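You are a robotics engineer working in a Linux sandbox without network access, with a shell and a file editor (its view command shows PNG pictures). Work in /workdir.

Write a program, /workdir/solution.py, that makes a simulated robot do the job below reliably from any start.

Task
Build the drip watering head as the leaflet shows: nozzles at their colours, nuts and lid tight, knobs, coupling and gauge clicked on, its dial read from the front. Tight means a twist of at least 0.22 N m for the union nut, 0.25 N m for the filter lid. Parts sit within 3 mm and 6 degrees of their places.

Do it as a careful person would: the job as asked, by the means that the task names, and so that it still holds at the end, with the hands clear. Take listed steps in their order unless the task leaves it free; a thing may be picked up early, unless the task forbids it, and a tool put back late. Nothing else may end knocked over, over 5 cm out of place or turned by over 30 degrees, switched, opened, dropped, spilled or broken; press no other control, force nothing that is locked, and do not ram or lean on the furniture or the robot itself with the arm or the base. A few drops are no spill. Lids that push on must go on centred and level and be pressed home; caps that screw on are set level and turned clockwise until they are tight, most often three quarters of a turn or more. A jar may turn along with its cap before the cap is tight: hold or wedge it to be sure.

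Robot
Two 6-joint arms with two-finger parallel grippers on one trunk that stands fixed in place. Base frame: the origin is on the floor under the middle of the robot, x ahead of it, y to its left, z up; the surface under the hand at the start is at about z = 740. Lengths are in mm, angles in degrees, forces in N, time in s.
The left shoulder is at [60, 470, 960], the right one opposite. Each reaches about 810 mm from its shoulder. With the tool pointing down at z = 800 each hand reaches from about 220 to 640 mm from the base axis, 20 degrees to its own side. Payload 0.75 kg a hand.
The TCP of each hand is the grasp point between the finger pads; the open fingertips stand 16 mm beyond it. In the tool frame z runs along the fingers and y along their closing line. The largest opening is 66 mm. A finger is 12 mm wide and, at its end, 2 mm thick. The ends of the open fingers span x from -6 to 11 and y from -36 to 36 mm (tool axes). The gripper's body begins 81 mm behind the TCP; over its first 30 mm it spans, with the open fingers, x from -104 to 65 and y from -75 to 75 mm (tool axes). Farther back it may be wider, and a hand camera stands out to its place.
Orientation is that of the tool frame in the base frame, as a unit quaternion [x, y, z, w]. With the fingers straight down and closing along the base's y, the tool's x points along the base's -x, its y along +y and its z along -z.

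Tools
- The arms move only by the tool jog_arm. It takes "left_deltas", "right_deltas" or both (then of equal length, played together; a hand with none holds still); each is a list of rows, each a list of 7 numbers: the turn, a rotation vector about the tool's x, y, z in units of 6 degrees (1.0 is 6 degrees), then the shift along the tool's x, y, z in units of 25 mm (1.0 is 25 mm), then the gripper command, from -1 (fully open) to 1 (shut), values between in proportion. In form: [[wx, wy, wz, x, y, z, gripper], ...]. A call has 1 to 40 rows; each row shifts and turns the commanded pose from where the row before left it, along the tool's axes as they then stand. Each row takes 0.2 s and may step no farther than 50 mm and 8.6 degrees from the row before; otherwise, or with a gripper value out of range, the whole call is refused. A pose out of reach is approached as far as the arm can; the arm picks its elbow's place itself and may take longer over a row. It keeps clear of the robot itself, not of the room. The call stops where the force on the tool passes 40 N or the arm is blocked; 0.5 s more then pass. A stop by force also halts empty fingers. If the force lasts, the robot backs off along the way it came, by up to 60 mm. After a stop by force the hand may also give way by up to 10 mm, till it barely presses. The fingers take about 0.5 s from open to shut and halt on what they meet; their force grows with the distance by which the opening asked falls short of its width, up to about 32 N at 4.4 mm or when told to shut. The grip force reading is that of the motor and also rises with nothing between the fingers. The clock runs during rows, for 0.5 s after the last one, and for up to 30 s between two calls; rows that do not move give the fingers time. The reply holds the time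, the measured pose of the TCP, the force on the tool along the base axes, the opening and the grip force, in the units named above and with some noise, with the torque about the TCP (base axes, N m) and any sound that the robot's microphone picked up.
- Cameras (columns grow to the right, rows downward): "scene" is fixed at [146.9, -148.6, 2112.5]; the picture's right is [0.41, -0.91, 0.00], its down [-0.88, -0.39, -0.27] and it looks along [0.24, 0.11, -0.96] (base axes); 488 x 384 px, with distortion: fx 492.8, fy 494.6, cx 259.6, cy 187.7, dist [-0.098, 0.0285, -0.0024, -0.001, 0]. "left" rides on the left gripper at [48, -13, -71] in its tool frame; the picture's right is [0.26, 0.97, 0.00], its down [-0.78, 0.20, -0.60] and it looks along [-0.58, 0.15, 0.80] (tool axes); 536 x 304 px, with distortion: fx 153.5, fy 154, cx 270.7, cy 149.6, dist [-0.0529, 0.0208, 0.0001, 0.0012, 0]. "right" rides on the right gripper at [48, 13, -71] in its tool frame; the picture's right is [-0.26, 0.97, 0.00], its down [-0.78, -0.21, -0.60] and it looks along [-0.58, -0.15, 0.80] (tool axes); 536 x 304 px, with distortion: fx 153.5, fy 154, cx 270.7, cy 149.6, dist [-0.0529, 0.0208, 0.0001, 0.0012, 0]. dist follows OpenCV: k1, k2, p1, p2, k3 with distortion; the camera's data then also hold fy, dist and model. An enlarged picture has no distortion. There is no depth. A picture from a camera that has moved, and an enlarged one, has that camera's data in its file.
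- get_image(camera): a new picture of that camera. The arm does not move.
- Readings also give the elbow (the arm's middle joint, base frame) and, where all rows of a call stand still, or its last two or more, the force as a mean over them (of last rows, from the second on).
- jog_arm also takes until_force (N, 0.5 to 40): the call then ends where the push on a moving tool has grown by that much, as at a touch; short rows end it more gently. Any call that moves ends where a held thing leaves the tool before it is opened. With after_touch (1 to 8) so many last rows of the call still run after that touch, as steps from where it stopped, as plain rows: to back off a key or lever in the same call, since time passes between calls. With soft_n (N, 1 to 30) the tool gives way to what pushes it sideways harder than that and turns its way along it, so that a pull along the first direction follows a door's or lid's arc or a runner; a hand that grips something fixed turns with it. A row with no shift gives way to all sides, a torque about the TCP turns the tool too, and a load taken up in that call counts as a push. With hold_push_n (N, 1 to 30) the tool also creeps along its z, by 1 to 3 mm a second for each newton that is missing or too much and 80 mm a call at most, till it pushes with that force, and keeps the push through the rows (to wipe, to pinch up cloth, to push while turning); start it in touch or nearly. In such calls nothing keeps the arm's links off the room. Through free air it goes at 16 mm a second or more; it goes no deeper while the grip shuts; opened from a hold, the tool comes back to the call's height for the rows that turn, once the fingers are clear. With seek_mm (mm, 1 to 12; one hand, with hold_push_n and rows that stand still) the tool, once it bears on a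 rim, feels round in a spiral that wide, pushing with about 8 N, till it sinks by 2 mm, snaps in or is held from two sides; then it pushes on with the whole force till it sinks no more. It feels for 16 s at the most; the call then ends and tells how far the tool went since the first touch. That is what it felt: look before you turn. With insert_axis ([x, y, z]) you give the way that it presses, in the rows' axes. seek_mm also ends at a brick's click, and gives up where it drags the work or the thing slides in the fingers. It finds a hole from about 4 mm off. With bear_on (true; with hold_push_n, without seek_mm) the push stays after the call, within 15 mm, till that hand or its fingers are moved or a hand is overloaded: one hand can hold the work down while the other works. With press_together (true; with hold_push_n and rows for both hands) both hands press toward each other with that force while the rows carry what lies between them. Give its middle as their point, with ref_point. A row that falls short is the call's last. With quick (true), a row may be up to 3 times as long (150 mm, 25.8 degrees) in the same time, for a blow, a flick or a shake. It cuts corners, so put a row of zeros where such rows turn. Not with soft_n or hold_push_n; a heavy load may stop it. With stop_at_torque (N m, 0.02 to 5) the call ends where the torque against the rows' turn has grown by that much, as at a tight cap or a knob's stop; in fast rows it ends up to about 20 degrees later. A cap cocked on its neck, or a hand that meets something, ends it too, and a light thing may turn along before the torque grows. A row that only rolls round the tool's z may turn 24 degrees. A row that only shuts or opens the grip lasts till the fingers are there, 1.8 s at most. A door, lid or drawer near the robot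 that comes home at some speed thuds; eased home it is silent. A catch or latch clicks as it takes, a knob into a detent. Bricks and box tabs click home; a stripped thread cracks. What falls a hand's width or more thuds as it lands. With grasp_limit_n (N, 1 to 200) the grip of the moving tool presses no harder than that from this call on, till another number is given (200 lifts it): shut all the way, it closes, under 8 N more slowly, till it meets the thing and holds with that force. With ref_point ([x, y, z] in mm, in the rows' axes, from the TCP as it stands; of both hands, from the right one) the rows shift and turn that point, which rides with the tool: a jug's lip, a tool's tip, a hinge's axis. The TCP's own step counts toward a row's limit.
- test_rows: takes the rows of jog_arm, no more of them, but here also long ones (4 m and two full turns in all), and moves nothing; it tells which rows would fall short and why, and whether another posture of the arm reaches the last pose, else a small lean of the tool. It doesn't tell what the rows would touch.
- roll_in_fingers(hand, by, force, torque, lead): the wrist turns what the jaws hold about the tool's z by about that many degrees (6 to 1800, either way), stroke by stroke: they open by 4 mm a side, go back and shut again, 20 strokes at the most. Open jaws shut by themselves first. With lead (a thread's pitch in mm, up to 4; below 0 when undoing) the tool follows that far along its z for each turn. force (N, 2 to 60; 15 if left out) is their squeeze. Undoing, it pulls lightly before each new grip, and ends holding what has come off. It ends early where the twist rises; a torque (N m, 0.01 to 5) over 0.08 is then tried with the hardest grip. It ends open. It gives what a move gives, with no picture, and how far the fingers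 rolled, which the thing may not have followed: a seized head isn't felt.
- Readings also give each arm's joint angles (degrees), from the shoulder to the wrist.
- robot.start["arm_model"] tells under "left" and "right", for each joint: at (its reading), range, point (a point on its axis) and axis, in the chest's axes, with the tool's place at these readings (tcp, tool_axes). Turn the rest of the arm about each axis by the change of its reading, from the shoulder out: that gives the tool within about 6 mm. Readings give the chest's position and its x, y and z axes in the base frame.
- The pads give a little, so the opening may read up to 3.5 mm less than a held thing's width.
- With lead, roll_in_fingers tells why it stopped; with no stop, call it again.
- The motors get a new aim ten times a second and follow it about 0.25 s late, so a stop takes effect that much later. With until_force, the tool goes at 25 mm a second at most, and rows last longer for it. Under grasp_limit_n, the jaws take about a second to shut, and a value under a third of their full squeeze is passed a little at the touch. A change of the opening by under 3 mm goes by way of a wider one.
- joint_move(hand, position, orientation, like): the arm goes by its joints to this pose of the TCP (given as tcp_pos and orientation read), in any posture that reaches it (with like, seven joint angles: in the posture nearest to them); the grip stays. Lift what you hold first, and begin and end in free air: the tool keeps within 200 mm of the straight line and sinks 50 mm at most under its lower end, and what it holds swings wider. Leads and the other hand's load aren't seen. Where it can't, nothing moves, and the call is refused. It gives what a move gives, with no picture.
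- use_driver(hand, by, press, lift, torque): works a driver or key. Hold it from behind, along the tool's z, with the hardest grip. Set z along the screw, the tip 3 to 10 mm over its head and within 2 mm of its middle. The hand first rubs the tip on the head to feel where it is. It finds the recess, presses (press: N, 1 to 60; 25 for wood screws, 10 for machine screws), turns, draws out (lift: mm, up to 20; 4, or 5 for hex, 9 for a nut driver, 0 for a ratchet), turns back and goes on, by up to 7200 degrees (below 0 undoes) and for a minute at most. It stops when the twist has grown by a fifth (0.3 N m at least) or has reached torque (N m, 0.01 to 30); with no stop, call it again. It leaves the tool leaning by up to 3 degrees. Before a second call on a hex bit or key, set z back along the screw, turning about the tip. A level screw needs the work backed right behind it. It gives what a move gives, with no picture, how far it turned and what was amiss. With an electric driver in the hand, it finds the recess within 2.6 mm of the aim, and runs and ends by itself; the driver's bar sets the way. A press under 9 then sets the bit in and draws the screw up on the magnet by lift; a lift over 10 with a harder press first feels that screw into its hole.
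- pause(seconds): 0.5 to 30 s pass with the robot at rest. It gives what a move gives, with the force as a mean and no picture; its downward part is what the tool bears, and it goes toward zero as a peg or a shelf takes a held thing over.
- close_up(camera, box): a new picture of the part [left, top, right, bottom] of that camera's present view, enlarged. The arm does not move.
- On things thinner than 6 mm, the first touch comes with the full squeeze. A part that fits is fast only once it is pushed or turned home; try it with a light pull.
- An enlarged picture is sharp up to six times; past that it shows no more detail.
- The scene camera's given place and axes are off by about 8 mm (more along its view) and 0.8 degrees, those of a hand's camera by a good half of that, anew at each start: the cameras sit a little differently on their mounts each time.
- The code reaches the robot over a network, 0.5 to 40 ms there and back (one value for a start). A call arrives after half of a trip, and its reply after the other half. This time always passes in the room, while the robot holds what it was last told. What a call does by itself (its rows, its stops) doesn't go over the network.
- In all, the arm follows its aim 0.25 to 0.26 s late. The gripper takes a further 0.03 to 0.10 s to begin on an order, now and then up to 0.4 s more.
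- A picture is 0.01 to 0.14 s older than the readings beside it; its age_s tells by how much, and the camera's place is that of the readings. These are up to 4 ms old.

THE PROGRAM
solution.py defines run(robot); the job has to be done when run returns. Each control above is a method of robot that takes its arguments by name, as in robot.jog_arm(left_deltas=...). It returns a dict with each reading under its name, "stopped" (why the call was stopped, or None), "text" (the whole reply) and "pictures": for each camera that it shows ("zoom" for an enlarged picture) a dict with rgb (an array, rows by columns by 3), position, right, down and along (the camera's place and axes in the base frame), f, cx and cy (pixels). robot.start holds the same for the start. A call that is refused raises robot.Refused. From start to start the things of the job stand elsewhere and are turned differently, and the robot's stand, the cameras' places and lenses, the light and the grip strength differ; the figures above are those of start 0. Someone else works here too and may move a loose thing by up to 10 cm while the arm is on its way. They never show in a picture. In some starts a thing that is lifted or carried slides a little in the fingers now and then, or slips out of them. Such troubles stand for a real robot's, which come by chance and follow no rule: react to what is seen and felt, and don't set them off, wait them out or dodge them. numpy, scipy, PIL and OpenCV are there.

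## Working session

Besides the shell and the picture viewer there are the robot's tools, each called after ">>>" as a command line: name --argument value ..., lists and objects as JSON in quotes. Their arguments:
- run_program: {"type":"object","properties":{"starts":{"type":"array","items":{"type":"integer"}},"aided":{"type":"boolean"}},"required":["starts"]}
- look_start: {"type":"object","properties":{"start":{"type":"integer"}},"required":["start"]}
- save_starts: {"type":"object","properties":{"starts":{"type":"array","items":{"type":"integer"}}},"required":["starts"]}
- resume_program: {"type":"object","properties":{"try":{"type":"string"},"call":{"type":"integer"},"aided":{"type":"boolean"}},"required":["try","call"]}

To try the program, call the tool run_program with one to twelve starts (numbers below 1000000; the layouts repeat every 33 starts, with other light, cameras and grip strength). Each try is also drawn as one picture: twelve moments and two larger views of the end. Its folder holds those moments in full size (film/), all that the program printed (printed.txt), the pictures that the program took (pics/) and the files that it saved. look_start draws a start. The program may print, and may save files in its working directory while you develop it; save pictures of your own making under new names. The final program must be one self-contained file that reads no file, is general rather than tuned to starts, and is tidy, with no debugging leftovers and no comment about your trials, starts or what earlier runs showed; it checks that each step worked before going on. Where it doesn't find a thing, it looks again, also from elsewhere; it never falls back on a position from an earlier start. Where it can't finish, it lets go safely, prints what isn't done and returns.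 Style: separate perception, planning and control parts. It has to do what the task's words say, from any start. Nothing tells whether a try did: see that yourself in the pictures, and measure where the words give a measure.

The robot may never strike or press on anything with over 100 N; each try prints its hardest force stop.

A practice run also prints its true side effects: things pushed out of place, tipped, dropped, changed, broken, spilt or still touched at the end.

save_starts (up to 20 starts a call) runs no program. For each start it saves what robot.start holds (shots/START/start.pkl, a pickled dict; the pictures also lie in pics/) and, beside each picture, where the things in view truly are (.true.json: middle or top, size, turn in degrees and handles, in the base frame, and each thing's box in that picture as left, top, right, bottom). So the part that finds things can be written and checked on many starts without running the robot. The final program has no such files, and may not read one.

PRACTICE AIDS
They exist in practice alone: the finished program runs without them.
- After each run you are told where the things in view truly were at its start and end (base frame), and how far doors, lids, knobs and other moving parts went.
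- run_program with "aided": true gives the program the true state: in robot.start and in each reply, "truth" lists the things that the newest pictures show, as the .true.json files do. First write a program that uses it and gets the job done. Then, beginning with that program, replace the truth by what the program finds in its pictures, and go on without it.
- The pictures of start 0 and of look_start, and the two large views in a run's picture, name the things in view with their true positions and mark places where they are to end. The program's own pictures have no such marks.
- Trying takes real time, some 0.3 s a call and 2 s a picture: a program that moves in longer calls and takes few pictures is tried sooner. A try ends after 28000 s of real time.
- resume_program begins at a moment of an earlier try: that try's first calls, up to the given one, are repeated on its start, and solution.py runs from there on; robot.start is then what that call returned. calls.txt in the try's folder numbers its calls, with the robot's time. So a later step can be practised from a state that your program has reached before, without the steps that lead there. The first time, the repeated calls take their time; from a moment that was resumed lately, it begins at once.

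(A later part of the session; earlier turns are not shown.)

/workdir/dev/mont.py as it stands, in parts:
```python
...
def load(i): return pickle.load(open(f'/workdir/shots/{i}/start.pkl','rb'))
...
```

View /workdir/dev/t.png

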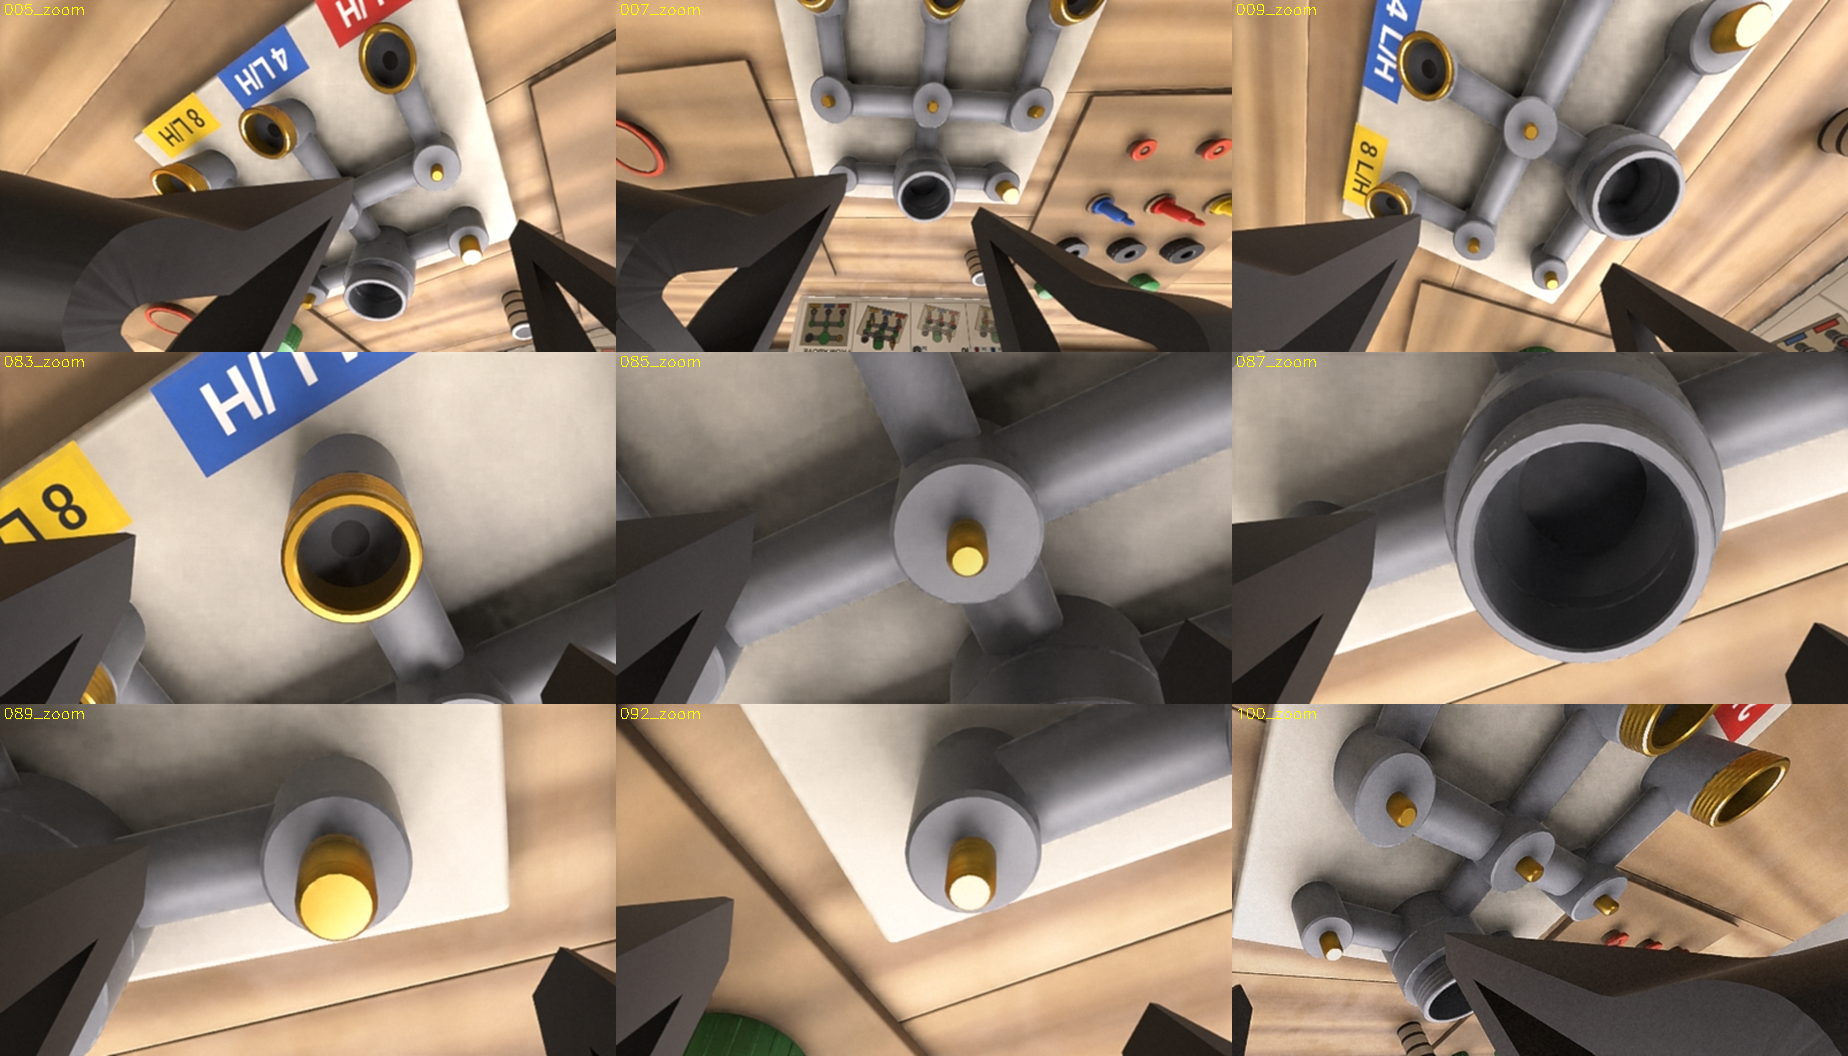

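```bash
cd /workdir; cat > dev/edge0.py <<'E'
import numpy as np, cv2, pickle
from scipy.spatial.transform import Rotation as Rot
np.set_printoptions(precision=2,suppress=True,linewidth=200)
def rot(v): return cv2.Rodrigues(np.asarray(v,float))[0]
def logr(R): return Rot.from_matrix(R).as_rotvec()
def T(R=np.eye(3),p=(0,0,0)):
    M=np.eye(4);M[:3,:3]=R;M[:3,3]=p;return M
def inv(M): return T(M[:3,:3].T,-M[:3,:3].T@M[:3,3])
def ap(M,P): return np.asarray(P,float)@M[:3,:3].T+M[:3,3]
def Rz(a): return rot([0,0,np.radians(a)])
class View:
    def __init__(s,pic):
        s.rgb=pic['rgb']; s.f=pic['f']; s.c=np.array([pic['cx'],pic['cy']])
        s.pose=T(Rot.from_matrix(np.c_[pic['right'],pic['down'],pic['along']]).as_matrix(),pic['position'])
        s.img=cv2.GaussianBlur(s.rgb.astype(np.float32),(0,0),0.8); s.size=np.array(s.rgb.shape[1::-1])
    def px(s,P): return P[...,:2]/np.maximum(P[...,2:],1)*s.f+s.c
class Shape:
    def __init__(s): s.circles=[];s.walls=[];s.lines=[];s.pipes=[];s.solids=[]
    def sample(s,eye,step,counts=None):
        P=[];Tn=[];cn=[]
        def cnt(L):
            n=counts[len(cn)] if counts is not None else max(2,int(L/step)); cn.append(n); return n
        def line(a,b):
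            n=cnt(np.linalg.norm(b-a)); t=(np.arange(n)+.5)/n
            P.append(a+t[:,None]*(b-a)); Tn.append(np.tile((b-a)/np.linalg.norm(b-a),(n,1)))
        for x,y,z,r in s.circles:
            n=cnt(max(2*np.pi*r,12*step)); a=np.arange(n)*2*np.pi/n
            P.append(np.c_[x+r*np.cos(a),y+r*np.sin(a),np.full(n,z)]); Tn.append(np.c_[-np.sin(a),np.cos(a),0*a])
        for x,y,r0,z0,r1,z1 in s.walls:
            d=eye-[x,y,z0]; c=(r0+d[2]*(r1-r0)/(z1-z0))/np.hypot(*d[:2]); 
            for sg in(-1,1):
                a=np.arctan2(d[1],d[0])+sg*np.arccos(np.clip(c,-1,1)); e=np.array([np.cos(a),np.sin(a),0])
                line(np.array([x,y,z0])+r0*e,np.array([x,y,z1])+r1*e)
        for a,b,r in s.pipes:
            a=np.array(a,float);b=np.array(b,float);k=(b-a)/np.linalg.norm(b-a); d=eye-a; d=d-k*(d@k); L=np.linalg.norm(d); d/=L; c=min(r/L,1)
            for sg in(-1,1):
                e=c*d+sg*np.sqrt(1-c*c)*np.cross(k,d); line(a+r*e,b+r*e)
        for a,b in s.lines: line(np.array(a,float),np.array(b,float))
        return np.vstack(P),np.vstack(Tn),cn
    def hidden(s,P,eye,shrink=0.4):
        A=np.array([c[0] for c in s.solids],float);B=np.array([c[1] for c in s.solids],float);r=np.array([c[2] for c in s.solids])-shrink
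        L=np.linalg.norm(B-A,axis=1);K=(B-A)/L[:,None]; O=eye-A; Dr=P-eye
        ok=(O*K).sum(1); dk=Dr@K.T; a=(Dr*Dr).sum(1)[:,None]-dk**2+1e-9; b=Dr@O.T-dk*ok; c=(O*O).sum(1)-ok**2-r**2
        disc=b*b-a*c; sq=np.sqrt(np.maximum(disc,0)); dk=np.where(abs(dk)<1e-6,1e-6,dk)
        t0=(shrink-ok)/dk;t1=(L-shrink-ok)/dk
        lo=np.maximum((-b-sq)/a,np.minimum(t0,t1));hi=np.minimum((-b+sq)/a,np.maximum(t0,t1))
        return ((disc>0)&(lo<hi)&(lo<1)&(hi>0)).any(1)
def peaks(v,u,n,reach):
    s=np.arange(-reach-2,reach+3,dtype=np.float32); t=n[:,::-1]*[1,-1]
    acc=0
    for k in(-1.5,0,1.5):
        m=(u[:,None]+k*t[:,None]+s[None,:,None]*n[:,None]).astype(np.float32)
        acc=acc+cv2.remap(v.img,m[...,0],m[...,1],cv2.INTER_LINEAR,borderMode=cv2.BORDER_REPLICATE)
    g=np.linalg.norm(acc[:,2:]-acc[:,:-2],axis=2)/6
    l,c,r=g[:,:-2],g[:,1:-1],g[:,2:]
    pk=(c>=l)&(c>r)&(c>2.5)
    pos=s[2:-2]+np.where(pk,0.5*(l-r)/np.minimum(l-2*c+r,-1e-6),0)
    return pos,np.where(pk,c,0)
def contour(v,shape,X,mask=None,gap=5):
    eye=inv(X)[:3,3]; step=gap*max(np.linalg.norm(X[:3,3]),50)/v.f
    P,Tn,cn=shape.sample(eye,step); C=ap(X,P); u=v.px(C)
    ok=(C[:,2]>10)&(u>3).all(1)&(u<v.size-4).all(1)
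    ok[ok]=~shape.hidden(P[ok],eye)
    if mask is not None: ok[ok]=~mask[u[ok,1].astype(int),u[ok,0].astype(int)]
    t=v.px(ap(X,P+0.1*Tn))-u; t/=np.linalg.norm(t,axis=1)[:,None]+1e-12
    return P,u,t[:,::-1]*[1,-1],ok,cn
def fit(v,shape,X,mask=None,sig=(6,4,2.5,1.5,1,0.8)):
    for sg in sig:
        P,u,n,ok,cn=contour(v,shape,X,mask); P,u,n=P[ok],u[ok],n[ok]
        if len(P)<20: return X,0,None
        pos,g=peaks(v,u,n,int(3*sg)+1); s=g/(g+8)
        for it in range(4):
            C=ap(X,P); d=((v.px(C)-u)*n).sum(1)
            w=s*np.exp(-0.5*((pos-d[:,None])/sg)**2); W=w.sum(1); e=(w*pos).sum(1)/(W+1e-9)-d; W=W/(W+0.2)
            a=v.f/C[:,2:]*np.c_[n,-(n*C[:,:2]).sum(1)/C[:,2]]
            J=np.c_[a,np.cross(C-X[:3,3],a)]; H=J.T@(J*W[:,None]); dx=np.linalg.solve(H+np.diag([.01]*3+[100]*3),J.T@(W*e))
            X=T(rot(dx[3:])@X[:3,:3],X[:3,3]+dx[:3])
    return X,float((w.max(1)>0.15).mean()),H
def search(v,shape,X,mask=None,reach=0.16,turns=(-6,-3,0,3,6)):
    k=min(1,130/v.f); im=cv2.resize(v.img,None,fx=k,fy=k,interpolation=cv2.INTER_AREA)
    gx=cv2.Sobel(im,-1,1,0)/8;gy=cv2.Sobel(im,-1,0,1)/8; R=int(reach*v.f*k); M=[]
    tot=np.linalg.norm(np.dstack([gx,gy]),axis=2)
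    for a in np.arange(8)*np.pi/8:
        g=np.linalg.norm(gx*np.cos(a)+gy*np.sin(a),axis=2); m=(g/(tot+1e-3))**6*tot/(tot+12); M.append(np.pad(cv2.GaussianBlur(m-0.3*tot/(tot+12),(0,0),1.0),R))
    M=np.array(M,np.float32); best=(-1e9,None); Wn=np.lib.stride_tricks.sliding_window_view(M,(2*R+1,2*R+1),axis=(1,2))
    for a in turns:
        ax=X[:3,3]/np.linalg.norm(X[:3,3]); X1=T(rot(ax*np.radians(a)))@X
        P,u,n,ok,cn=contour(v,shape,X1,mask,gap=3/k); u=((u[ok]+.5)*k).astype(int).clip(0,np.array(im.shape[1::-1])-1); b=np.round(np.arctan2(n[ok,1],n[ok,0])/np.pi*8).astype(int)%8
        S=Wn[b,u[:,1],u[:,0]].mean(0); j,i=np.unravel_index(S.argmax(),S.shape)
        if S.max()>best[0]:
            c=(u/k).mean(0); r0=np.r_[(c-v.c)/v.f,1]; r1=np.r_[(c+np.array([i-R,j-R])/k-v.c)/v.f,1]
            best=(S.max(),T(rot(np.cross(r0,r1)/np.linalg.norm(r0)/np.linalg.norm(r1)))@X1)
    return best[1]
def draw(v,shape,X,mask=None,sc=2,im=None,col=(0,255,0)):
    if im is None: im=cv2.resize(v.rgb[:,:,::-1],None,fx=sc,fy=sc,interpolation=cv2.INTER_CUBIC)
    P,u,n,ok,cn=contour(v,shape,X,mask,gap=3)
    for p in u[ok]: cv2.circle(im,tuple(np.round(((p+.5)*sc-.5)*16).astype(int)),8,col,-1,cv2.LINE_AA,4)
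    return im
PAR=dict(zt=15,cx=80,yo=-58,ys=2,yh=66,ro=13,zo=54,ri=10.7,rob=12.5,zob=42,rv=16,zv=45,rs=4,zs=55,rc=15,zc=45,rcs=7,zcs=62,rg=15,zg=45,rgs=5,zgs=58,rn=24,rni=20.5,zn=79,rh=28,zh=62,rhb=27,zp=28,rp=11,rq=9,lw=29,ly0=-97,ly1=-77,W=120,H=100,y0=0)
def plate(p):
    s=Shape(); g=type('g',(),p); zt=g.zt
    def post(x,y,r,z0,z1,bottom=True,top=True):
        s.walls.append((x,y,r,z0,r,z1-.5)); s.solids.append(((x,y,z0-1),(x,y,z1),r))
        if top: s.circles.append((x,y,z1,r))
        if bottom: s.circles.append((x,y,z0,r))
    for x in(-g.cx,0,g.cx):
        post(x,g.yo,g.rob,zt,g.zob,top=False); post(x,g.yo,g.ro,g.zob,g.zo); s.circles.append((x,g.yo,g.zo,g.ri))
        post(x,g.ys,g.rv,zt,g.zv); post(x,g.ys,g.rs,g.zv,g.zs)
        s.pipes.append(((x,g.yo,g.zp),(x,g.ys,g.zp),g.rq))
        c=[(x-g.lw,g.ly0,zt),(x+g.lw,g.ly0,zt),(x+g.lw,g.ly1,zt),(x-g.lw,g.ly1,zt)]
        s.lines+=[(c[i],c[(i+1)%4]) for i in range(1,4)]
    post(-g.cx,g.yh,g.rc,zt,g.zc);post(-g.cx,g.yh,g.rcs,g.zc,g.zcs)
    post(g.cx,g.yh,g.rg,zt,g.zg);post(g.cx,g.yh,g.rgs,g.zg,g.zgs)
    post(0,g.yh,g.rhb,zt,40,top=False);post(0,g.yh,g.rh,40,g.zh,bottom=False);post(0,g.yh,g.rn,g.zh,g.zn,bottom=False); s.circles.append((0,g.yh,g.zn,g.rni))
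    s.pipes+=[((-g.cx,g.ys,g.zp),(g.cx,g.ys,g.zp),g.rp),((-g.cx,g.yh,g.zp),(g.cx,g.yh,g.zp),g.rp),((0,g.ys,g.zp),(0,g.yh,g.zp),g.rp)]
    s.solids+=s.pipes
    c=[(-g.W,-g.H,zt-.5),(g.W,-g.H,zt-.5),(g.W,g.H,zt-.5),(-g.W,g.H,zt-.5)]; s.lines+=[(c[i],c[(i+1)%4]) for i in range(4)]
    return s
def bundle(obs,build,par,fixed,sg=1.2,iters=4,priors=None):
    """obs: list of [view,X,mask]; refines shape parameters and poses"""
    keys=[k for k in par if k not in fixed]
    for it in range(iters):
        sh=build(par); shs=[build({**par,k:par[k]+.05}) for k in keys]; A=np.eye(len(keys))*2.;b=np.zeros(len(keys))
        for o in obs:
            v,X,mask=o[:3]; X,q,H=fit(v,sh,X,mask,sig=(sg,)); o[1]=X
            P,u,n,ok,cn=contour(v,sh,X,mask); eye=inv(X)[:3,3]; n=n[ok];u=u[ok]
            Jp=np.array([((v.px(ap(X,s2.sample(eye,1,cn)[0][ok]))-u)*n).sum(1)/.05 for s2 in shs]).T
            pos,g=peaks(v,u,n,int(3*sg)+1); w=g/(g+8)*np.exp(-.5*(pos/sg)**2); W=w.sum(1); e=(w*pos).sum(1)/(W+1e-9); W=W/(W+.2)
            C=ap(X,P[ok]); a=v.f/C[:,2:]*np.c_[n,-(n*C[:,:2]).sum(1)/C[:,2]]; J=np.c_[a,np.cross(C-X[:3,3],a)]
            H=J.T@(J*W[:,None])+np.diag([.01]*3+[100]*3); B=J.T@(Jp*W[:,None]); 
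            A+=Jp.T@(Jp*W[:,None])-B.T@np.linalg.solve(H,B); b+=Jp.T@(W*e)-B.T@np.linalg.solve(H,J.T@(W*e))
        d=np.linalg.solve(A,b); par={**par,**{k:par[k]+x for k,x in zip(keys,d)}}
    print({k:round(float(x),2) for k,x in par.items()}); return par
E
cat > dev/ba1.py <<'E'
import sys;sys.path.insert(0,'dev')
from edge0 import *
poses=pickle.load(open('dev/poses0.pkl','rb')); obs=[]
sh=plate(PAR)
for s,(R,t) in poses.items():
    L=pickle.load(open(f'runs/006_start{s}/log.pkl','rb'))
    vs=[View(r['pictures']['zoom']) for n,a,r in L if n=='close_up'][:5]
    X=inv(vs[0].pose)@T(R,t); X,q,H=fit(vs[0],sh,X)
    for v in vs:
        X1,q,H=fit(v,sh,X,sig=(3,2)); obs.append([v,X1,None]); print(s,q)
par=dict(PAR)
for sg in(3,2,1.5,1): par=bundle(obs,plate,par,['W','y0'],sg)
pickle.dump(par,open('dev/par.pkl','wb'))
sh=plate(par)
ims=[draw(obs[i][0],sh,obs[i][1]) for i in(0,7,12,17)]
cv2.imwrite('dev/t.png',np.vstack([np.hstack(ims[:2]),np.hstack(ims[2:])]))
E
time python3 dev/ba1.py
```

```text
0 0.9889705882352942
0 0.9370629370629371
0 0.9476885644768857
0 0.8962962962962963
0 0.93756727664155
11 0.9931906614785992
11 0.9554585152838428
11 0.9576365663322185
11 0.9658590308370044
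11 0.9604105571847508
16 0.9879275653923542
16 0.8995535714285714
16 0.8991150442477877
16 0.890462700661001
16 0.8924632352941176
25 0.9617117117117117
25 0.9387990762124712
25 0.9348722176422094
25 0.9192982456140351
25 0.8572854291417166
{'zt': 13.89, 'cx': 78.41, 'yo': -58.73, 'ys': 1.64, 'yh': 65.73, 'ro': 12.6, 'zo': 55.3, 'ri': 11.93, 'rob': 12.94, 'zob': 44.6, 'rv': 15.05, 'zv': 46.2, 'rs': 3.67, 'zs': 56.26, 'rc': 15.56, 'zc': 44.22, 'rcs': 7.36, 'zcs': 62.68, 'rg': 13.64, 'zg': 44.65, 'rgs': 4.56, 'zgs': 56.89, 'rn': 23.42, 'rni': 21.26, 'zn': 77.73, 'rh': 28.61, 'zh': 61.17, 'rhb': 28.7, 'zp': 26.73, 'rp': 10.86, 'rq': 8.77, 'lw': 28.0, 'ly0': -97.0, 'ly1': -77.43, 'W': 120.0, 'H': 99.66, 'y0': 0.0}
{'zt': 13.86, 'cx': 78.44, 'yo': -58.77, 'ys': 1.59, 'yh': 65.74, 'ro': 12.84, 'zo': 55.49, 'ri': 11.93, 'rob': 13.01, 'zob': 44.57, 'rv': 15.01, 'zv': 46.25, 'rs': 3.65, 'zs': 57.15, 'rc': 15.68, 'zc': 44.2, 'rcs': 7.35, 'zcs': 62.58, 'rg': 13.55, 'zg': 44.55, 'rgs': 4.58, 'zgs': 56.74, 'rn': 23.69, 'rni': 20.83, 'zn': 77.68, 'rh': 28.86, 'zh': 60.72, 'rhb': 28.84, 'zp': 26.46, 'rp': 10.96, 'rq': 8.94, 'lw': 28.09, 'ly0': -97.0, 'ly1': -77.57, 'W': 120.0, 'H': 99.82, 'y0': 0.0}
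{'zt': 13.9, 'cx': 78.46, 'yo': -58.75, 'ys': 1.57, 'yh': 65.71, 'ro': 13.06, 'zo': 55.51, 'ri': 12.02, 'rob': 13.06, 'zob': 44.71, 'rv': 14.99, 'zv': 46.32, 'rs': 3.69, 'zs': 57.19, 'rc': 15.76, 'zc': 44.19, 'rcs': 7.37, 'zcs': 62.53, 'rg': 13.51, 'zg': 44.6, 'rgs': 4.6, 'zgs': 56.66, 'rn': 23.75, 'rni': 20.75, 'zn': 77.67, 'rh': 28.93, 'zh': 60.54, 'rhb': 28.86, 'zp': 26.4, 'rp': 11.0, 'rq': 8.98, 'lw': 28.12, 'ly0': -97.0, 'ly1': -77.62, 'W': 120.0, 'H': 99.88, 'y0': 0.0}
{'zt': 14.05, 'cx': 78.55, 'yo': -58.73, 'ys': 1.65, 'yh': 65.85, 'ro': 13.23, 'zo': 55.68, 'ri': 12.52, 'rob': 13.12, 'zob': 44.88, 'rv': 14.89, 'zv': 46.63, 'rs': 3.87, 'zs': 56.81, 'rc': 15.95, 'zc': 44.01, 'rcs': 7.44, 'zcs': 62.43, 'rg': 13.44, 'zg': 44.77, 'rgs': 4.67, 'zgs': 56.54, 'rn': 23.78, 'rni': 20.74, 'zn': 77.7, 'rh': 29.03, 'zh': 60.25, 'rhb': 28.93, 'zp': 26.39, 'rp': 11.08, 'rq': 9.02, 'lw': 28.14, 'ly0': -97.0, 'ly1': -77.65, 'W': 120.0, 'H': 100.0, 'y0': 0.0}
real	0m35.364s
user	1m7.761s
sys	0m0.140s
```

View /workdir/dev/t.png

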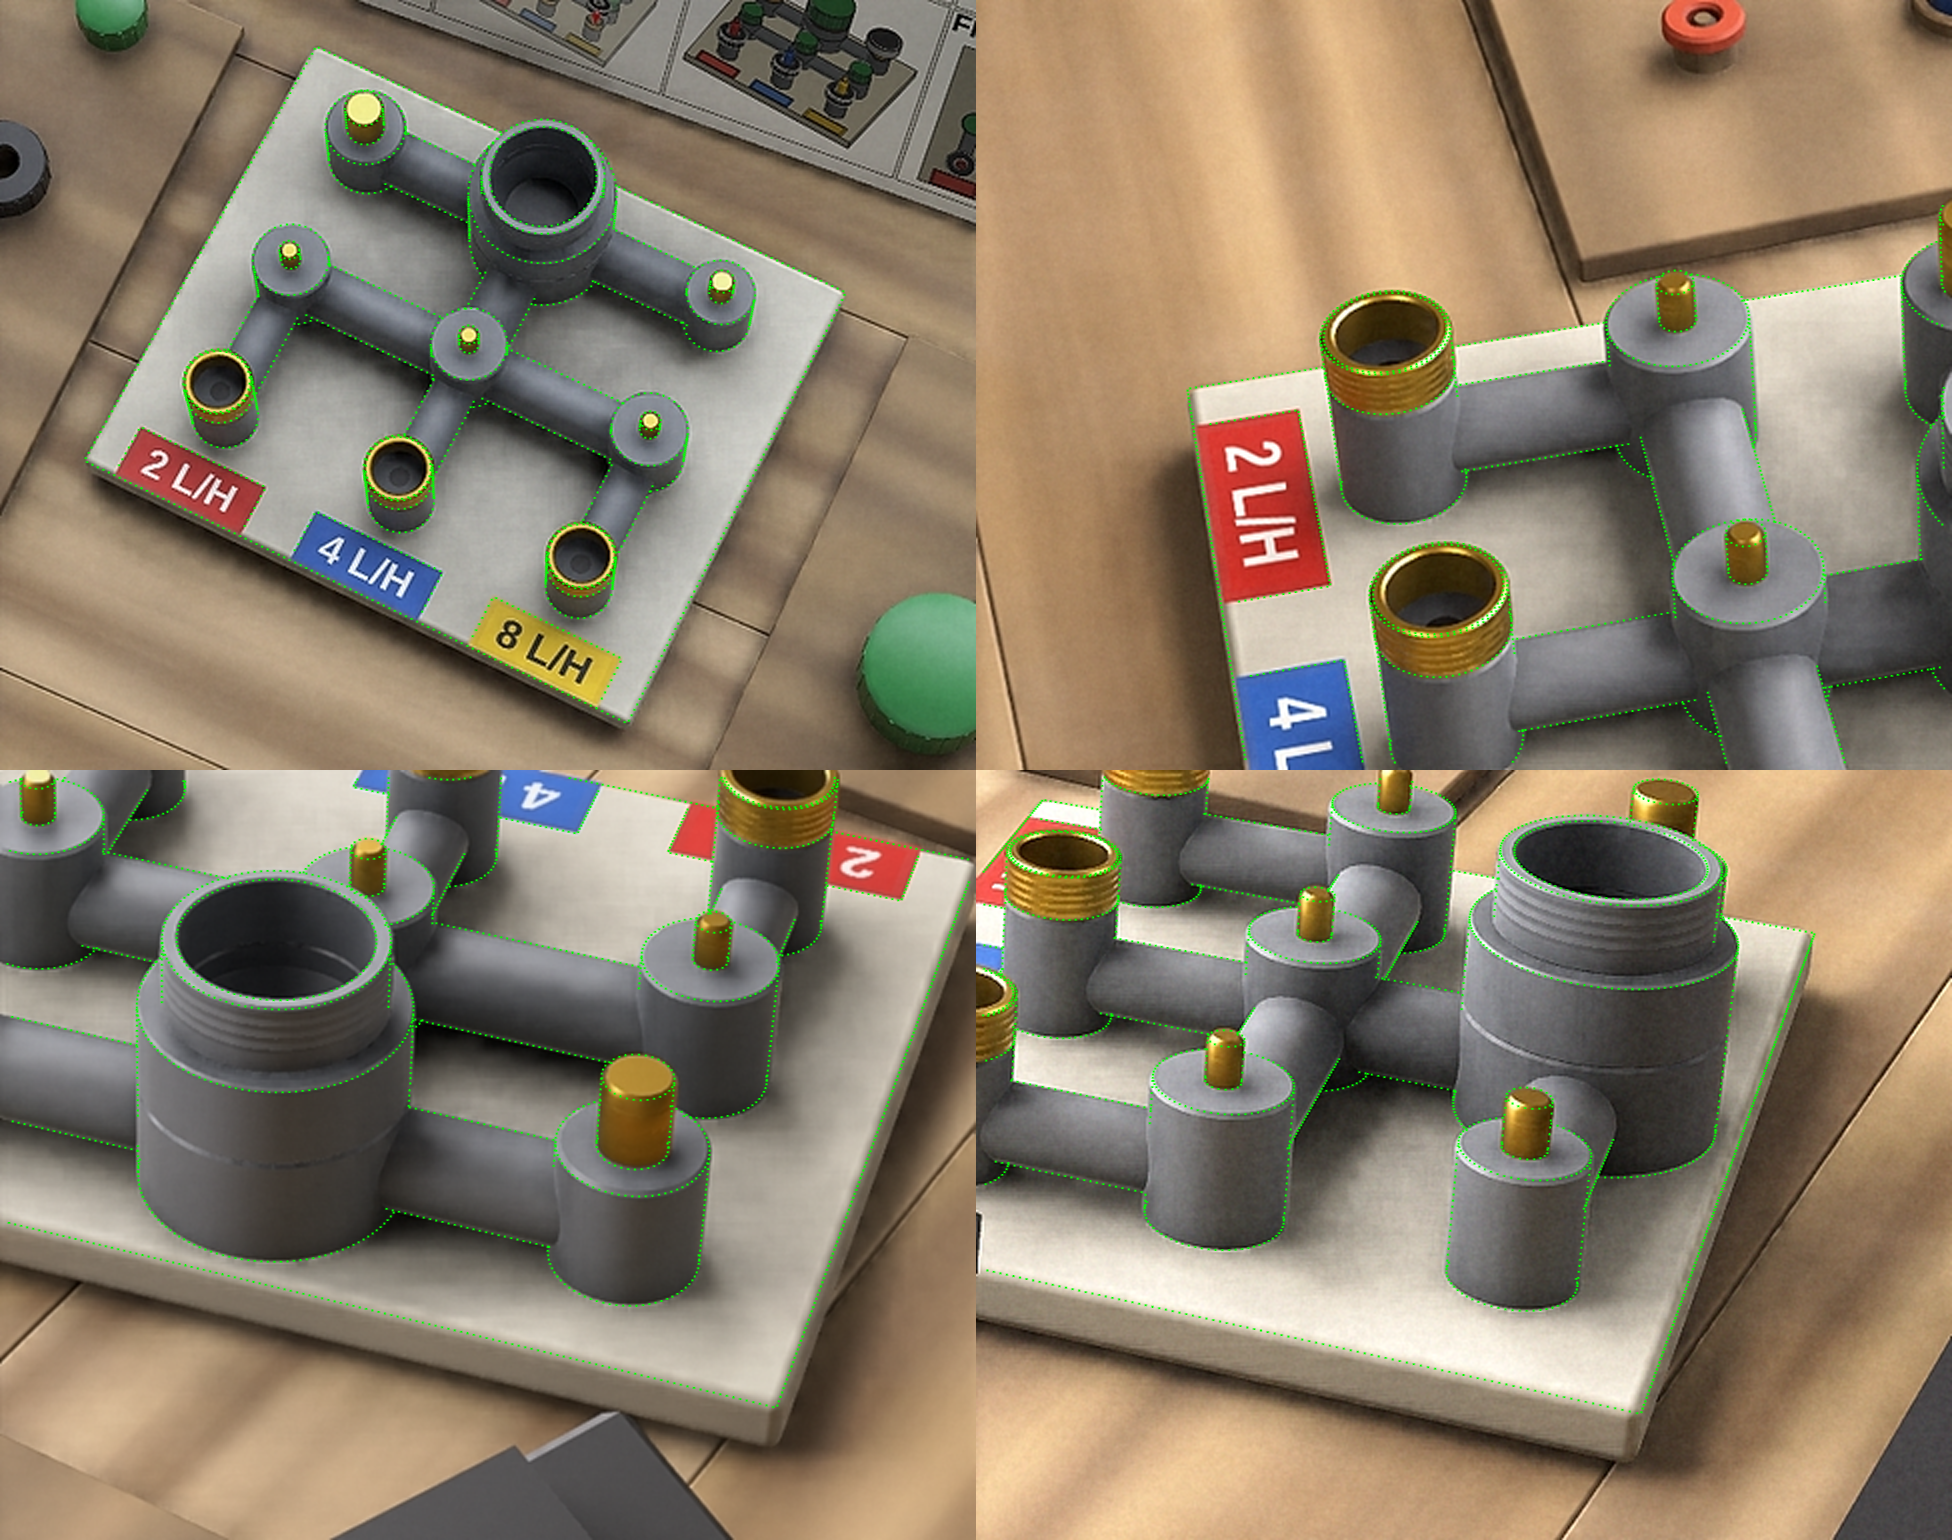

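```bash
cd /workdir; export OMP_NUM_THREADS=1 OPENBLAS_NUM_THREADS=1; cat > dev/ba2.py <<'E'
import sys;sys.path.insert(0,'dev')
from edge0 import *
cv2.setNumThreads(1)
par=pickle.load(open('dev/par.pkl','rb'))
for k in par: par[k]*=78/78.55
for k in par:
    if k[0]=='z': par[k]+=1.05
par.update(cx=78,yo=-58.3,ri=10.8,ro=13)
sh=plate(par)
polys=[np.array(p)/1.7 for p in([(375,180),(372,205),(200,500),(0,517),(-200,517),(-200,150),(0,175),(120,200)],[(553,225),(541,242),(555,350),(590,500),(620,517),(1100,517),(1100,340),(740,330)])]
def mask(v,h):
    m=np.zeros(v.rgb.shape[:2],np.uint8)
    for p in polys:
        n=(p-[270.7,149.6])/153.5
        if h=='right': n=n*[-1,1]
        cv2.fillPoly(m,[np.round(n*v.f+v.c).astype(np.int32)],1)
    return cv2.distanceTransform(1-m,cv2.DIST_L2,3)<0.06*v.f
out=[];obs=[]
for s in (11,44,29):
    L=pickle.load(open(f'runs/007_start{s}/log.pkl','rb'))
    t=[t for t in L[0][2]['truth'] if t['name']=='manifold plate'][0]; W=T(Rz(t['yaw']),t['centre'][:2]+[740])
    last=None;off={}
    for n,a,r in L:
        if n=='jog_arm': last=r
        if n!='close_up': continue
        h=a['camera'];v=View(r['pictures']['zoom']);m=mask(v,h); X=inv(v.pose)@W
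        X1=search(v,sh,X,m); X1,q,H=fit(v,sh,X1,m,sig=(8,6,4,3,2,1.5,1))
        E=W@inv(X1)@inv(v.pose); tcp=np.array(last[h+'_tcp_pos'])
        if s==11: print(s,h,round(q,2),ap(E,tcp)-tcp,np.degrees(logr(E[:3,:3])),np.array(last[h+'_joint angles']))
        out.append(dict(s=s,h=h,q=q,X=X1,H=H,cam=v.pose,r={k:x for k,x in last.items() if k not in('truth','text')},W=W)); obs.append([v,X1,m,q])
pickle.dump(out,open('dev/cal.pkl','wb'))
good=[o for o in obs if o[3]>np.percentile([o[3] for o in obs],35)][::2]
for sg in(1.5,1): par=bundle(good,plate,par,['cx','y0','ys','zt'],sg,iters=3)
pickle.dump(par,open('dev/par2.pkl','wb'))
E
time python3 dev/ba2.py
```

```text
11 left 0.95 [-2.21 -4.91 -3.06] [-1.45  0.41  4.84] [41.  24.1  0.  93.5 -0.3 61.8 -7.2]
11 left 0.91 [-0.7  -5.73 -2.36] [-1.45  0.68  4.29] [46.1 40.9  0.  59.1 -0.4 80.  25.4]
11 left 0.96 [-5.8  -3.2  -3.34] [-1.28  0.23  4.38] [ 49.8  38.8   0.   61.7  -0.5  80.7 -36.4]
11 left 0.94 [-5.1  -3.58 -3.21] [-1.23  0.62  4.46] [ 52.7  41.    0.   62.3  -0.5  76.3 -22.3]
11 left 0.94 [-4.87 -3.5  -3.22] [-1.18  0.66  4.48] [ 52.7  41.3   0.   63.1  -0.5  75.2 -22.3]
11 left 0.95 [-4.8  -3.73 -3.27] [-1.13  0.61  4.47] [ 52.7  41.3   0.   62.6  -0.5  77.1 -22.3]
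11 left 0.94 [-5.23 -3.72 -3.11] [-1.2   0.52  4.46] [ 51.9  41.3   0.   62.6  -0.5  77.1 -22.8]
11 left 0.94 [-4.84 -3.52 -3.25] [-1.13  0.63  4.44] [ 53.6  41.3   0.   62.1  -0.5  77.4 -21.4]
11 left 0.93 [-3.88 -5.14 -3.09] [-1.38  0.26  4.61] [ 40.7  19.9   0.   90.1  -0.5  70.8 -21.9]
11 left 0.95 [-1.3  -4.94 -3.8 ] [-1.62  0.4   4.7 ] [ 44.1  17.4   0.  100.6  -0.2  62.6  12.2]
11 left 0.94 [-3.45 -5.42 -3.44] [-0.99  0.15  4.17] [44.  39.4  0.  57.  -0.1 92.2 -3.7]
11 left 0.95 [-5.07 -3.8  -3.8 ] [-1.2   0.47  4.61] [ 51.1  22.1   0.   88.2  -0.6  70.8 -23.2]
11 left 0.92 [ 0.08 -5.75 -2.18] [-1.49  0.67  4.41] [44.7 38.1  0.  64.5 -0.4 77.4 31.8]
11 left 0.94 [-4.07 -3.94 -2.66] [-1.29  0.19  4.76] [ 42.   31.6   0.   83.   -0.4  66.5 -30.6]
11 left 0.94 [-4.55 -4.27 -3.79] [-1.32  0.33  4.64] [ 47.   16.8   0.   96.3  -0.3  67.3 -22.9]
11 left 0.93 [-4.54 -4.21 -3.56] [-1.26  0.37  4.69] [ 47.   16.8   0.   96.9  -0.3  66.5 -22.8]
11 left 0.94 [-4.46 -3.79 -3.64] [-1.26  0.31  4.66] [ 47.   16.3   0.   96.   -0.3  69.  -22.7]
11 left 0.94 [-4.4  -4.28 -3.85] [-1.32  0.3   4.61] [ 46.2  16.3   0.   95.9  -0.3  69.  -23.5]
11 left 0.94 [-4.76 -4.07 -3.91] [-1.29  0.41  4.6 ] [ 48.3  16.3   0.   95.7  -0.3  69.1 -21.5]
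11 left 0.93 [-4.66 -3.39 -3.95] [-1.24  0.51  4.65] [ 51.4  20.7   0.   91.1  -0.4  68.6 -21.5]
11 left 0.95 [-2.11 -3.86 -1.58] [-2.16  1.61  4.62] [ 49.2  11.8   0.  107.9  -0.4  37.6  -1.6]
11 left 0.92 [-1.33 -5.95 -2.51] [-1.5   0.7   4.22] [45.4 41.5  0.  57.3 -0.2 81.1 17.1]
11 left 0.95 [ 0.24 -5.93 -2.48] [-1.58  0.44  4.47] [38.9 31.8  0.  72.5 -0.3 77.1 26.4]
11 left 0.93 [-4.12 -3.48 -3.7 ] [-1.23  0.24  4.89] [ 45.9  24.5   0.   97.   -0.3  59.5 -33.2]
11 left 0.91 [-6.85 -2.06 -3.52] [-1.2   0.27  4.5 ] [ 51.9  34.4   0.   69.   -0.3  76.5 -49.2]
11 left 0.95 [-3.6  -4.21 -3.16] [-1.03  0.64  4.79] [ 51.8  34.4   0.   79.2  -0.4  67.5 -12. ]
11 left 0.94 [-3.29 -4.43 -3.3 ] [-1.06  0.68  4.81] [ 51.7  34.4   0.   79.9  -0.4  66.3 -12. ]
11 left 0.95 [-3.61 -4.25 -3.26] [-1.02  0.59  4.78] [ 51.7  34.    0.   79.6  -0.4  68.2 -12. ]
11 left 0.95 [-3.7  -4.2  -3.17] [-1.07  0.53  4.78] [ 50.7  33.9   0.   79.6  -0.4  68.2 -12.9]
11 left 0.95 [-3.82 -4.24 -3.47] [-1.01  0.59  4.76] [ 52.4  33.8   0.   79.4  -0.4  68.3 -11.4]
11 left 0.94 [ 0.69 -5.57 -2.68] [-1.56  0.68  4.56] [43.6 33.8  0.  75.5 -0.3 72.  31. ]
11 left 0.94 [-4.59 -3.69 -3.06] [-1.16  0.45  4.76] [ 49.   32.1   0.   82.4  -0.4  66.6 -25.2]
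11 left 0.93 [-5.82 -1.92 -3.67] [-1.25  0.57  4.41] [ 55.7  42.5   0.   60.7  -0.4  76.8 -37.2]
11 left 0.94 [-2.1  -5.45 -2.51] [-1.41  1.11  4.58] [50.5 29.5  0.  79.7 -0.3 65.9  8.3]
11 left 0.88 [-2.93 -4.58 -3.24] [-0.93  0.76  4.71] [53.1 29.4  0.  90.6 -0.3 59.8  0.5]
11 left 0.87 [-3.18 -4.24 -1.14] [-1.48  1.02  4.68] [47.9 36.5  0.  78.5 -0.3 65.   0. ]
11 left 0.68 [-1.23 -5.46 -2.3 ] [-0.77  2.94 -2.23] [43.1 44.8  0.  58.7 -0.4 76.3 -0.1]
11 left 0.91 [-0.77 -5.47 -2.61] [-1.67  0.17  4.48] [36.  37.8  0.  76.8 -0.3 66.4  0. ]
11 left 0.88 [-2.72 -4.29 -2.69] [-2.3   0.73  4.43] [49.4 46.6  0.  59.8 -0.2 59.1  0.1]
11 right 0.95 [-0.52  0.02  2.28] [ 2.57  1.27 -3.56] [53.1 41.5  0.  65.7  0.3 60.5 -8.1]
11 right 0.94 [-0.65 -2.04  2.09] [ 2.99  1.25 -3.6 ] [51.4 39.7  0.  72.8  1.  45.  14.1]
11 right 0.95 [-0.28 -0.8   2.22] [ 2.65  1.7  -3.42] [61.1 39.5  0.  67.7  0.7 52.9  7. ]
11 right 0.93 [ 0.49 -0.71  3.08] [ 2.71  1.92 -3.3 ] [ 57.2  42.7   0.   61.    0.5  52.4 -12.8]
11 right 0.95 [ 0.39 -0.81  3.03] [ 2.73  1.88 -3.32] [ 57.2  43.3   0.   61.    0.5  51.6 -12.8]
11 right 0.96 [ 0.51 -1.05  3.44] [ 2.76  1.81 -3.31] [ 57.2  43.4   0.   60.2   0.6  53.3 -12.8]
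11 right 0.96 [ 0.37 -0.84  3.2 ] [ 2.71  1.81 -3.31] [ 56.4  43.3   0.   60.2   1.   53.3 -14. ]
11 right 0.94 [ 0.68 -0.93  3.49] [ 2.66  2.   -3.27] [ 58.1  43.3   0.   59.3   0.3  53.8 -12.1]
11 right 0.96 [-0.82  1.97  1.39] [ 2.17  1.25 -3.49] [ 59.4  43.3   0.   58.7   0.   77.7 -23.6]
11 right 0.95 [-0.61  0.15  2.28] [ 2.55  1.53 -3.41] [60.3 44.7  0.  58.5  0.4 64.1 -8. ]
11 right 0.95 [-0.24  0.23  0.92] [ 2.57  1.3  -3.92] [58.9 30.7  0.  88.5  0.8 41.4 15.8]
11 right 0.95 [-2.33 -1.33  1.93] [ 2.74  1.33 -3.45] [57.3 43.9  0.  60.3  0.6 59.9 44.3]
11 right 0.95 [-2.7   0.3   0.77] [ 2.31  0.77 -3.64] [59.  43.1  0.  61.1  0.3 76.5 28.8]
11 right 0.94 [ 0.27 -0.13  2.91] [ 2.57  1.83 -3.31] [ 61.3  43.1   0.   59.9   0.2  59.5 -17. ]
11 right 0.95 [-2.56 -1.6   1.04] [ 2.86  1.42 -3.55] [58.1 28.4  0.  83.1  1.  47.2 45.7]
11 right 0.97 [-2.29 -1.4   1.46] [ 2.86  1.45 -3.58] [58.1 28.3  0.  83.8  1.  46.  45.7]
11 right 0.96 [-2.41 -1.24  1.27] [ 2.87  1.43 -3.58] [58.1 27.7  0.  83.5  1.  48.  45.7]
11 right 0.96 [-2.59 -1.21  1.17] [ 2.87  1.43 -3.56] [57.  27.1  0.  83.5  1.3 48.  44.8]
11 right 0.95 [-2.86 -1.72  1.15] [ 2.9   1.47 -3.53] [58.9 27.1  0.  83.2  0.5 48.1 47. ]
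11 right 0.95 [-0.74  0.98  1.44] [ 2.28  1.29 -3.46] [58.4 42.5  0.  58.5  0.3 78.7 -9. ]
11 right 0.95 [ 0.15 -0.83  2.9 ] [ 2.71  1.75 -3.38] [58.4 39.8  0.  66.6  0.6 51.2 -6.7]
11 right 0.95 [-3.01 -1.53  2.03] [ 2.72  1.06 -3.38] [52.2 42.3  0.  57.1  0.3 68.4 33.6]
11 right 0.95 [-0.04  1.7   2.14] [ 2.33  1.51 -3.55] [ 59.8  35.4   0.   71.2   0.2  63.7 -34.6]
11 right 0.96 [-0.9   1.1   1.26] [ 2.27  1.31 -3.46] [60.  43.2  0.  57.9  0.1 78.4 -8.6]
11 right 0.95 [-1.3  -1.22  2.55] [ 2.72  1.68 -3.11] [59.2 43.3  0.  56.9  0.9 58.8 18. ]
11 right 0.93 [-1.72 -1.82  2.58] [ 2.83  1.6  -3.32] [54.9 44.   0.  59.8  0.7 52.6 42.4]
11 right 0.96 [-1.72 -1.75  2.58] [ 2.87  1.63 -3.32] [54.9 44.5  0.  60.   0.7 51.7 42.4]
11 right 0.93 [-1.71 -1.92  2.58] [ 2.82  1.61 -3.32] [54.9 44.6  0.  58.9  0.7 53.9 42.4]
11 right 0.96 [-1.73 -1.83  2.61] [ 2.81  1.57 -3.41] [54.1 44.6  0.  59.2  1.  53.8 41.7]
11 right 0.93 [-2.25 -1.92  2.86] [ 2.78  1.5  -3.38] [55.8 44.6  0.  58.4  0.4 54.1 43.5]
11 right 0.95 [-0.29  0.16  2.51] [ 2.65  1.5  -3.51] [ 56.3  34.1   0.   71.8   0.6  57.5 -21. ]
11 right 0.96 [-1.63  0.51  1.28] [ 2.37  1.09 -3.4 ] [57.3 41.8  0.  56.2 -0.1 81.9  1.1]
11 right 0.95 [-0.26  0.37  2.5 ] [ 2.58  1.77 -3.3 ] [ 60.7  39.3   0.   61.8   0.3  63.6 -23. ]
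11 right 0.94 [-2.5  -1.33  1.94] [ 2.71  1.45 -3.62] [60.6 34.7  0.  75.8  0.4 50.5 46.3]
{'zt': 15.0, 'cx': 78.0, 'yo': -58.33, 'ys': 1.64, 'yh': 65.8, 'ro': 13.11, 'zo': 56.46, 'ri': 10.8, 'rob': 12.9, 'zob': 45.83, 'rv': 14.91, 'zv': 47.26, 'rs': 3.45, 'zs': 58.03, 'rc': 15.66, 'zc': 45.53, 'rcs': 7.25, 'zcs': 63.55, 'rg': 13.56, 'zg': 45.45, 'rgs': 4.45, 'zgs': 57.53, 'rn': 23.39, 'rni': 20.78, 'zn': 78.2, 'rh': 28.81, 'zh': 61.32, 'rhb': 28.67, 'zp': 27.43, 'rp': 10.98, 'rq': 8.93, 'lw': 27.81, 'ly0': -96.32, 'ly1': -77.17, 'W': 119.39, 'H': 99.39, 'y0': 0.0}
{'zt': 15.0, 'cx': 78.0, 'yo': -58.3, 'ys': 1.64, 'yh': 65.76, 'ro': 13.28, 'zo': 56.41, 'ri': 10.63, 'rob': 12.97, 'zob': 46.3, 'rv': 14.94, 'zv': 47.26, 'rs': 3.45, 'zs': 58.14, 'rc': 15.66, 'zc': 45.57, 'rcs': 7.3, 'zcs': 63.59, 'rg': 13.57, 'zg': 45.45, 'rgs': 4.41, 'zgs': 57.59, 'rn': 23.65, 'rni': 20.53, 'zn': 78.38, 'rh': 28.88, 'zh': 61.4, 'rhb': 28.74, 'zp': 27.34, 'rp': 11.07, 'rq': 9.03, 'lw': 27.81, 'ly0': -96.32, 'ly1': -77.24, 'W': 119.39, 'H': 99.47, 'y0': 0.0}
real	1m2.862s
user	1m1.657s
sys	0m1.140s
```

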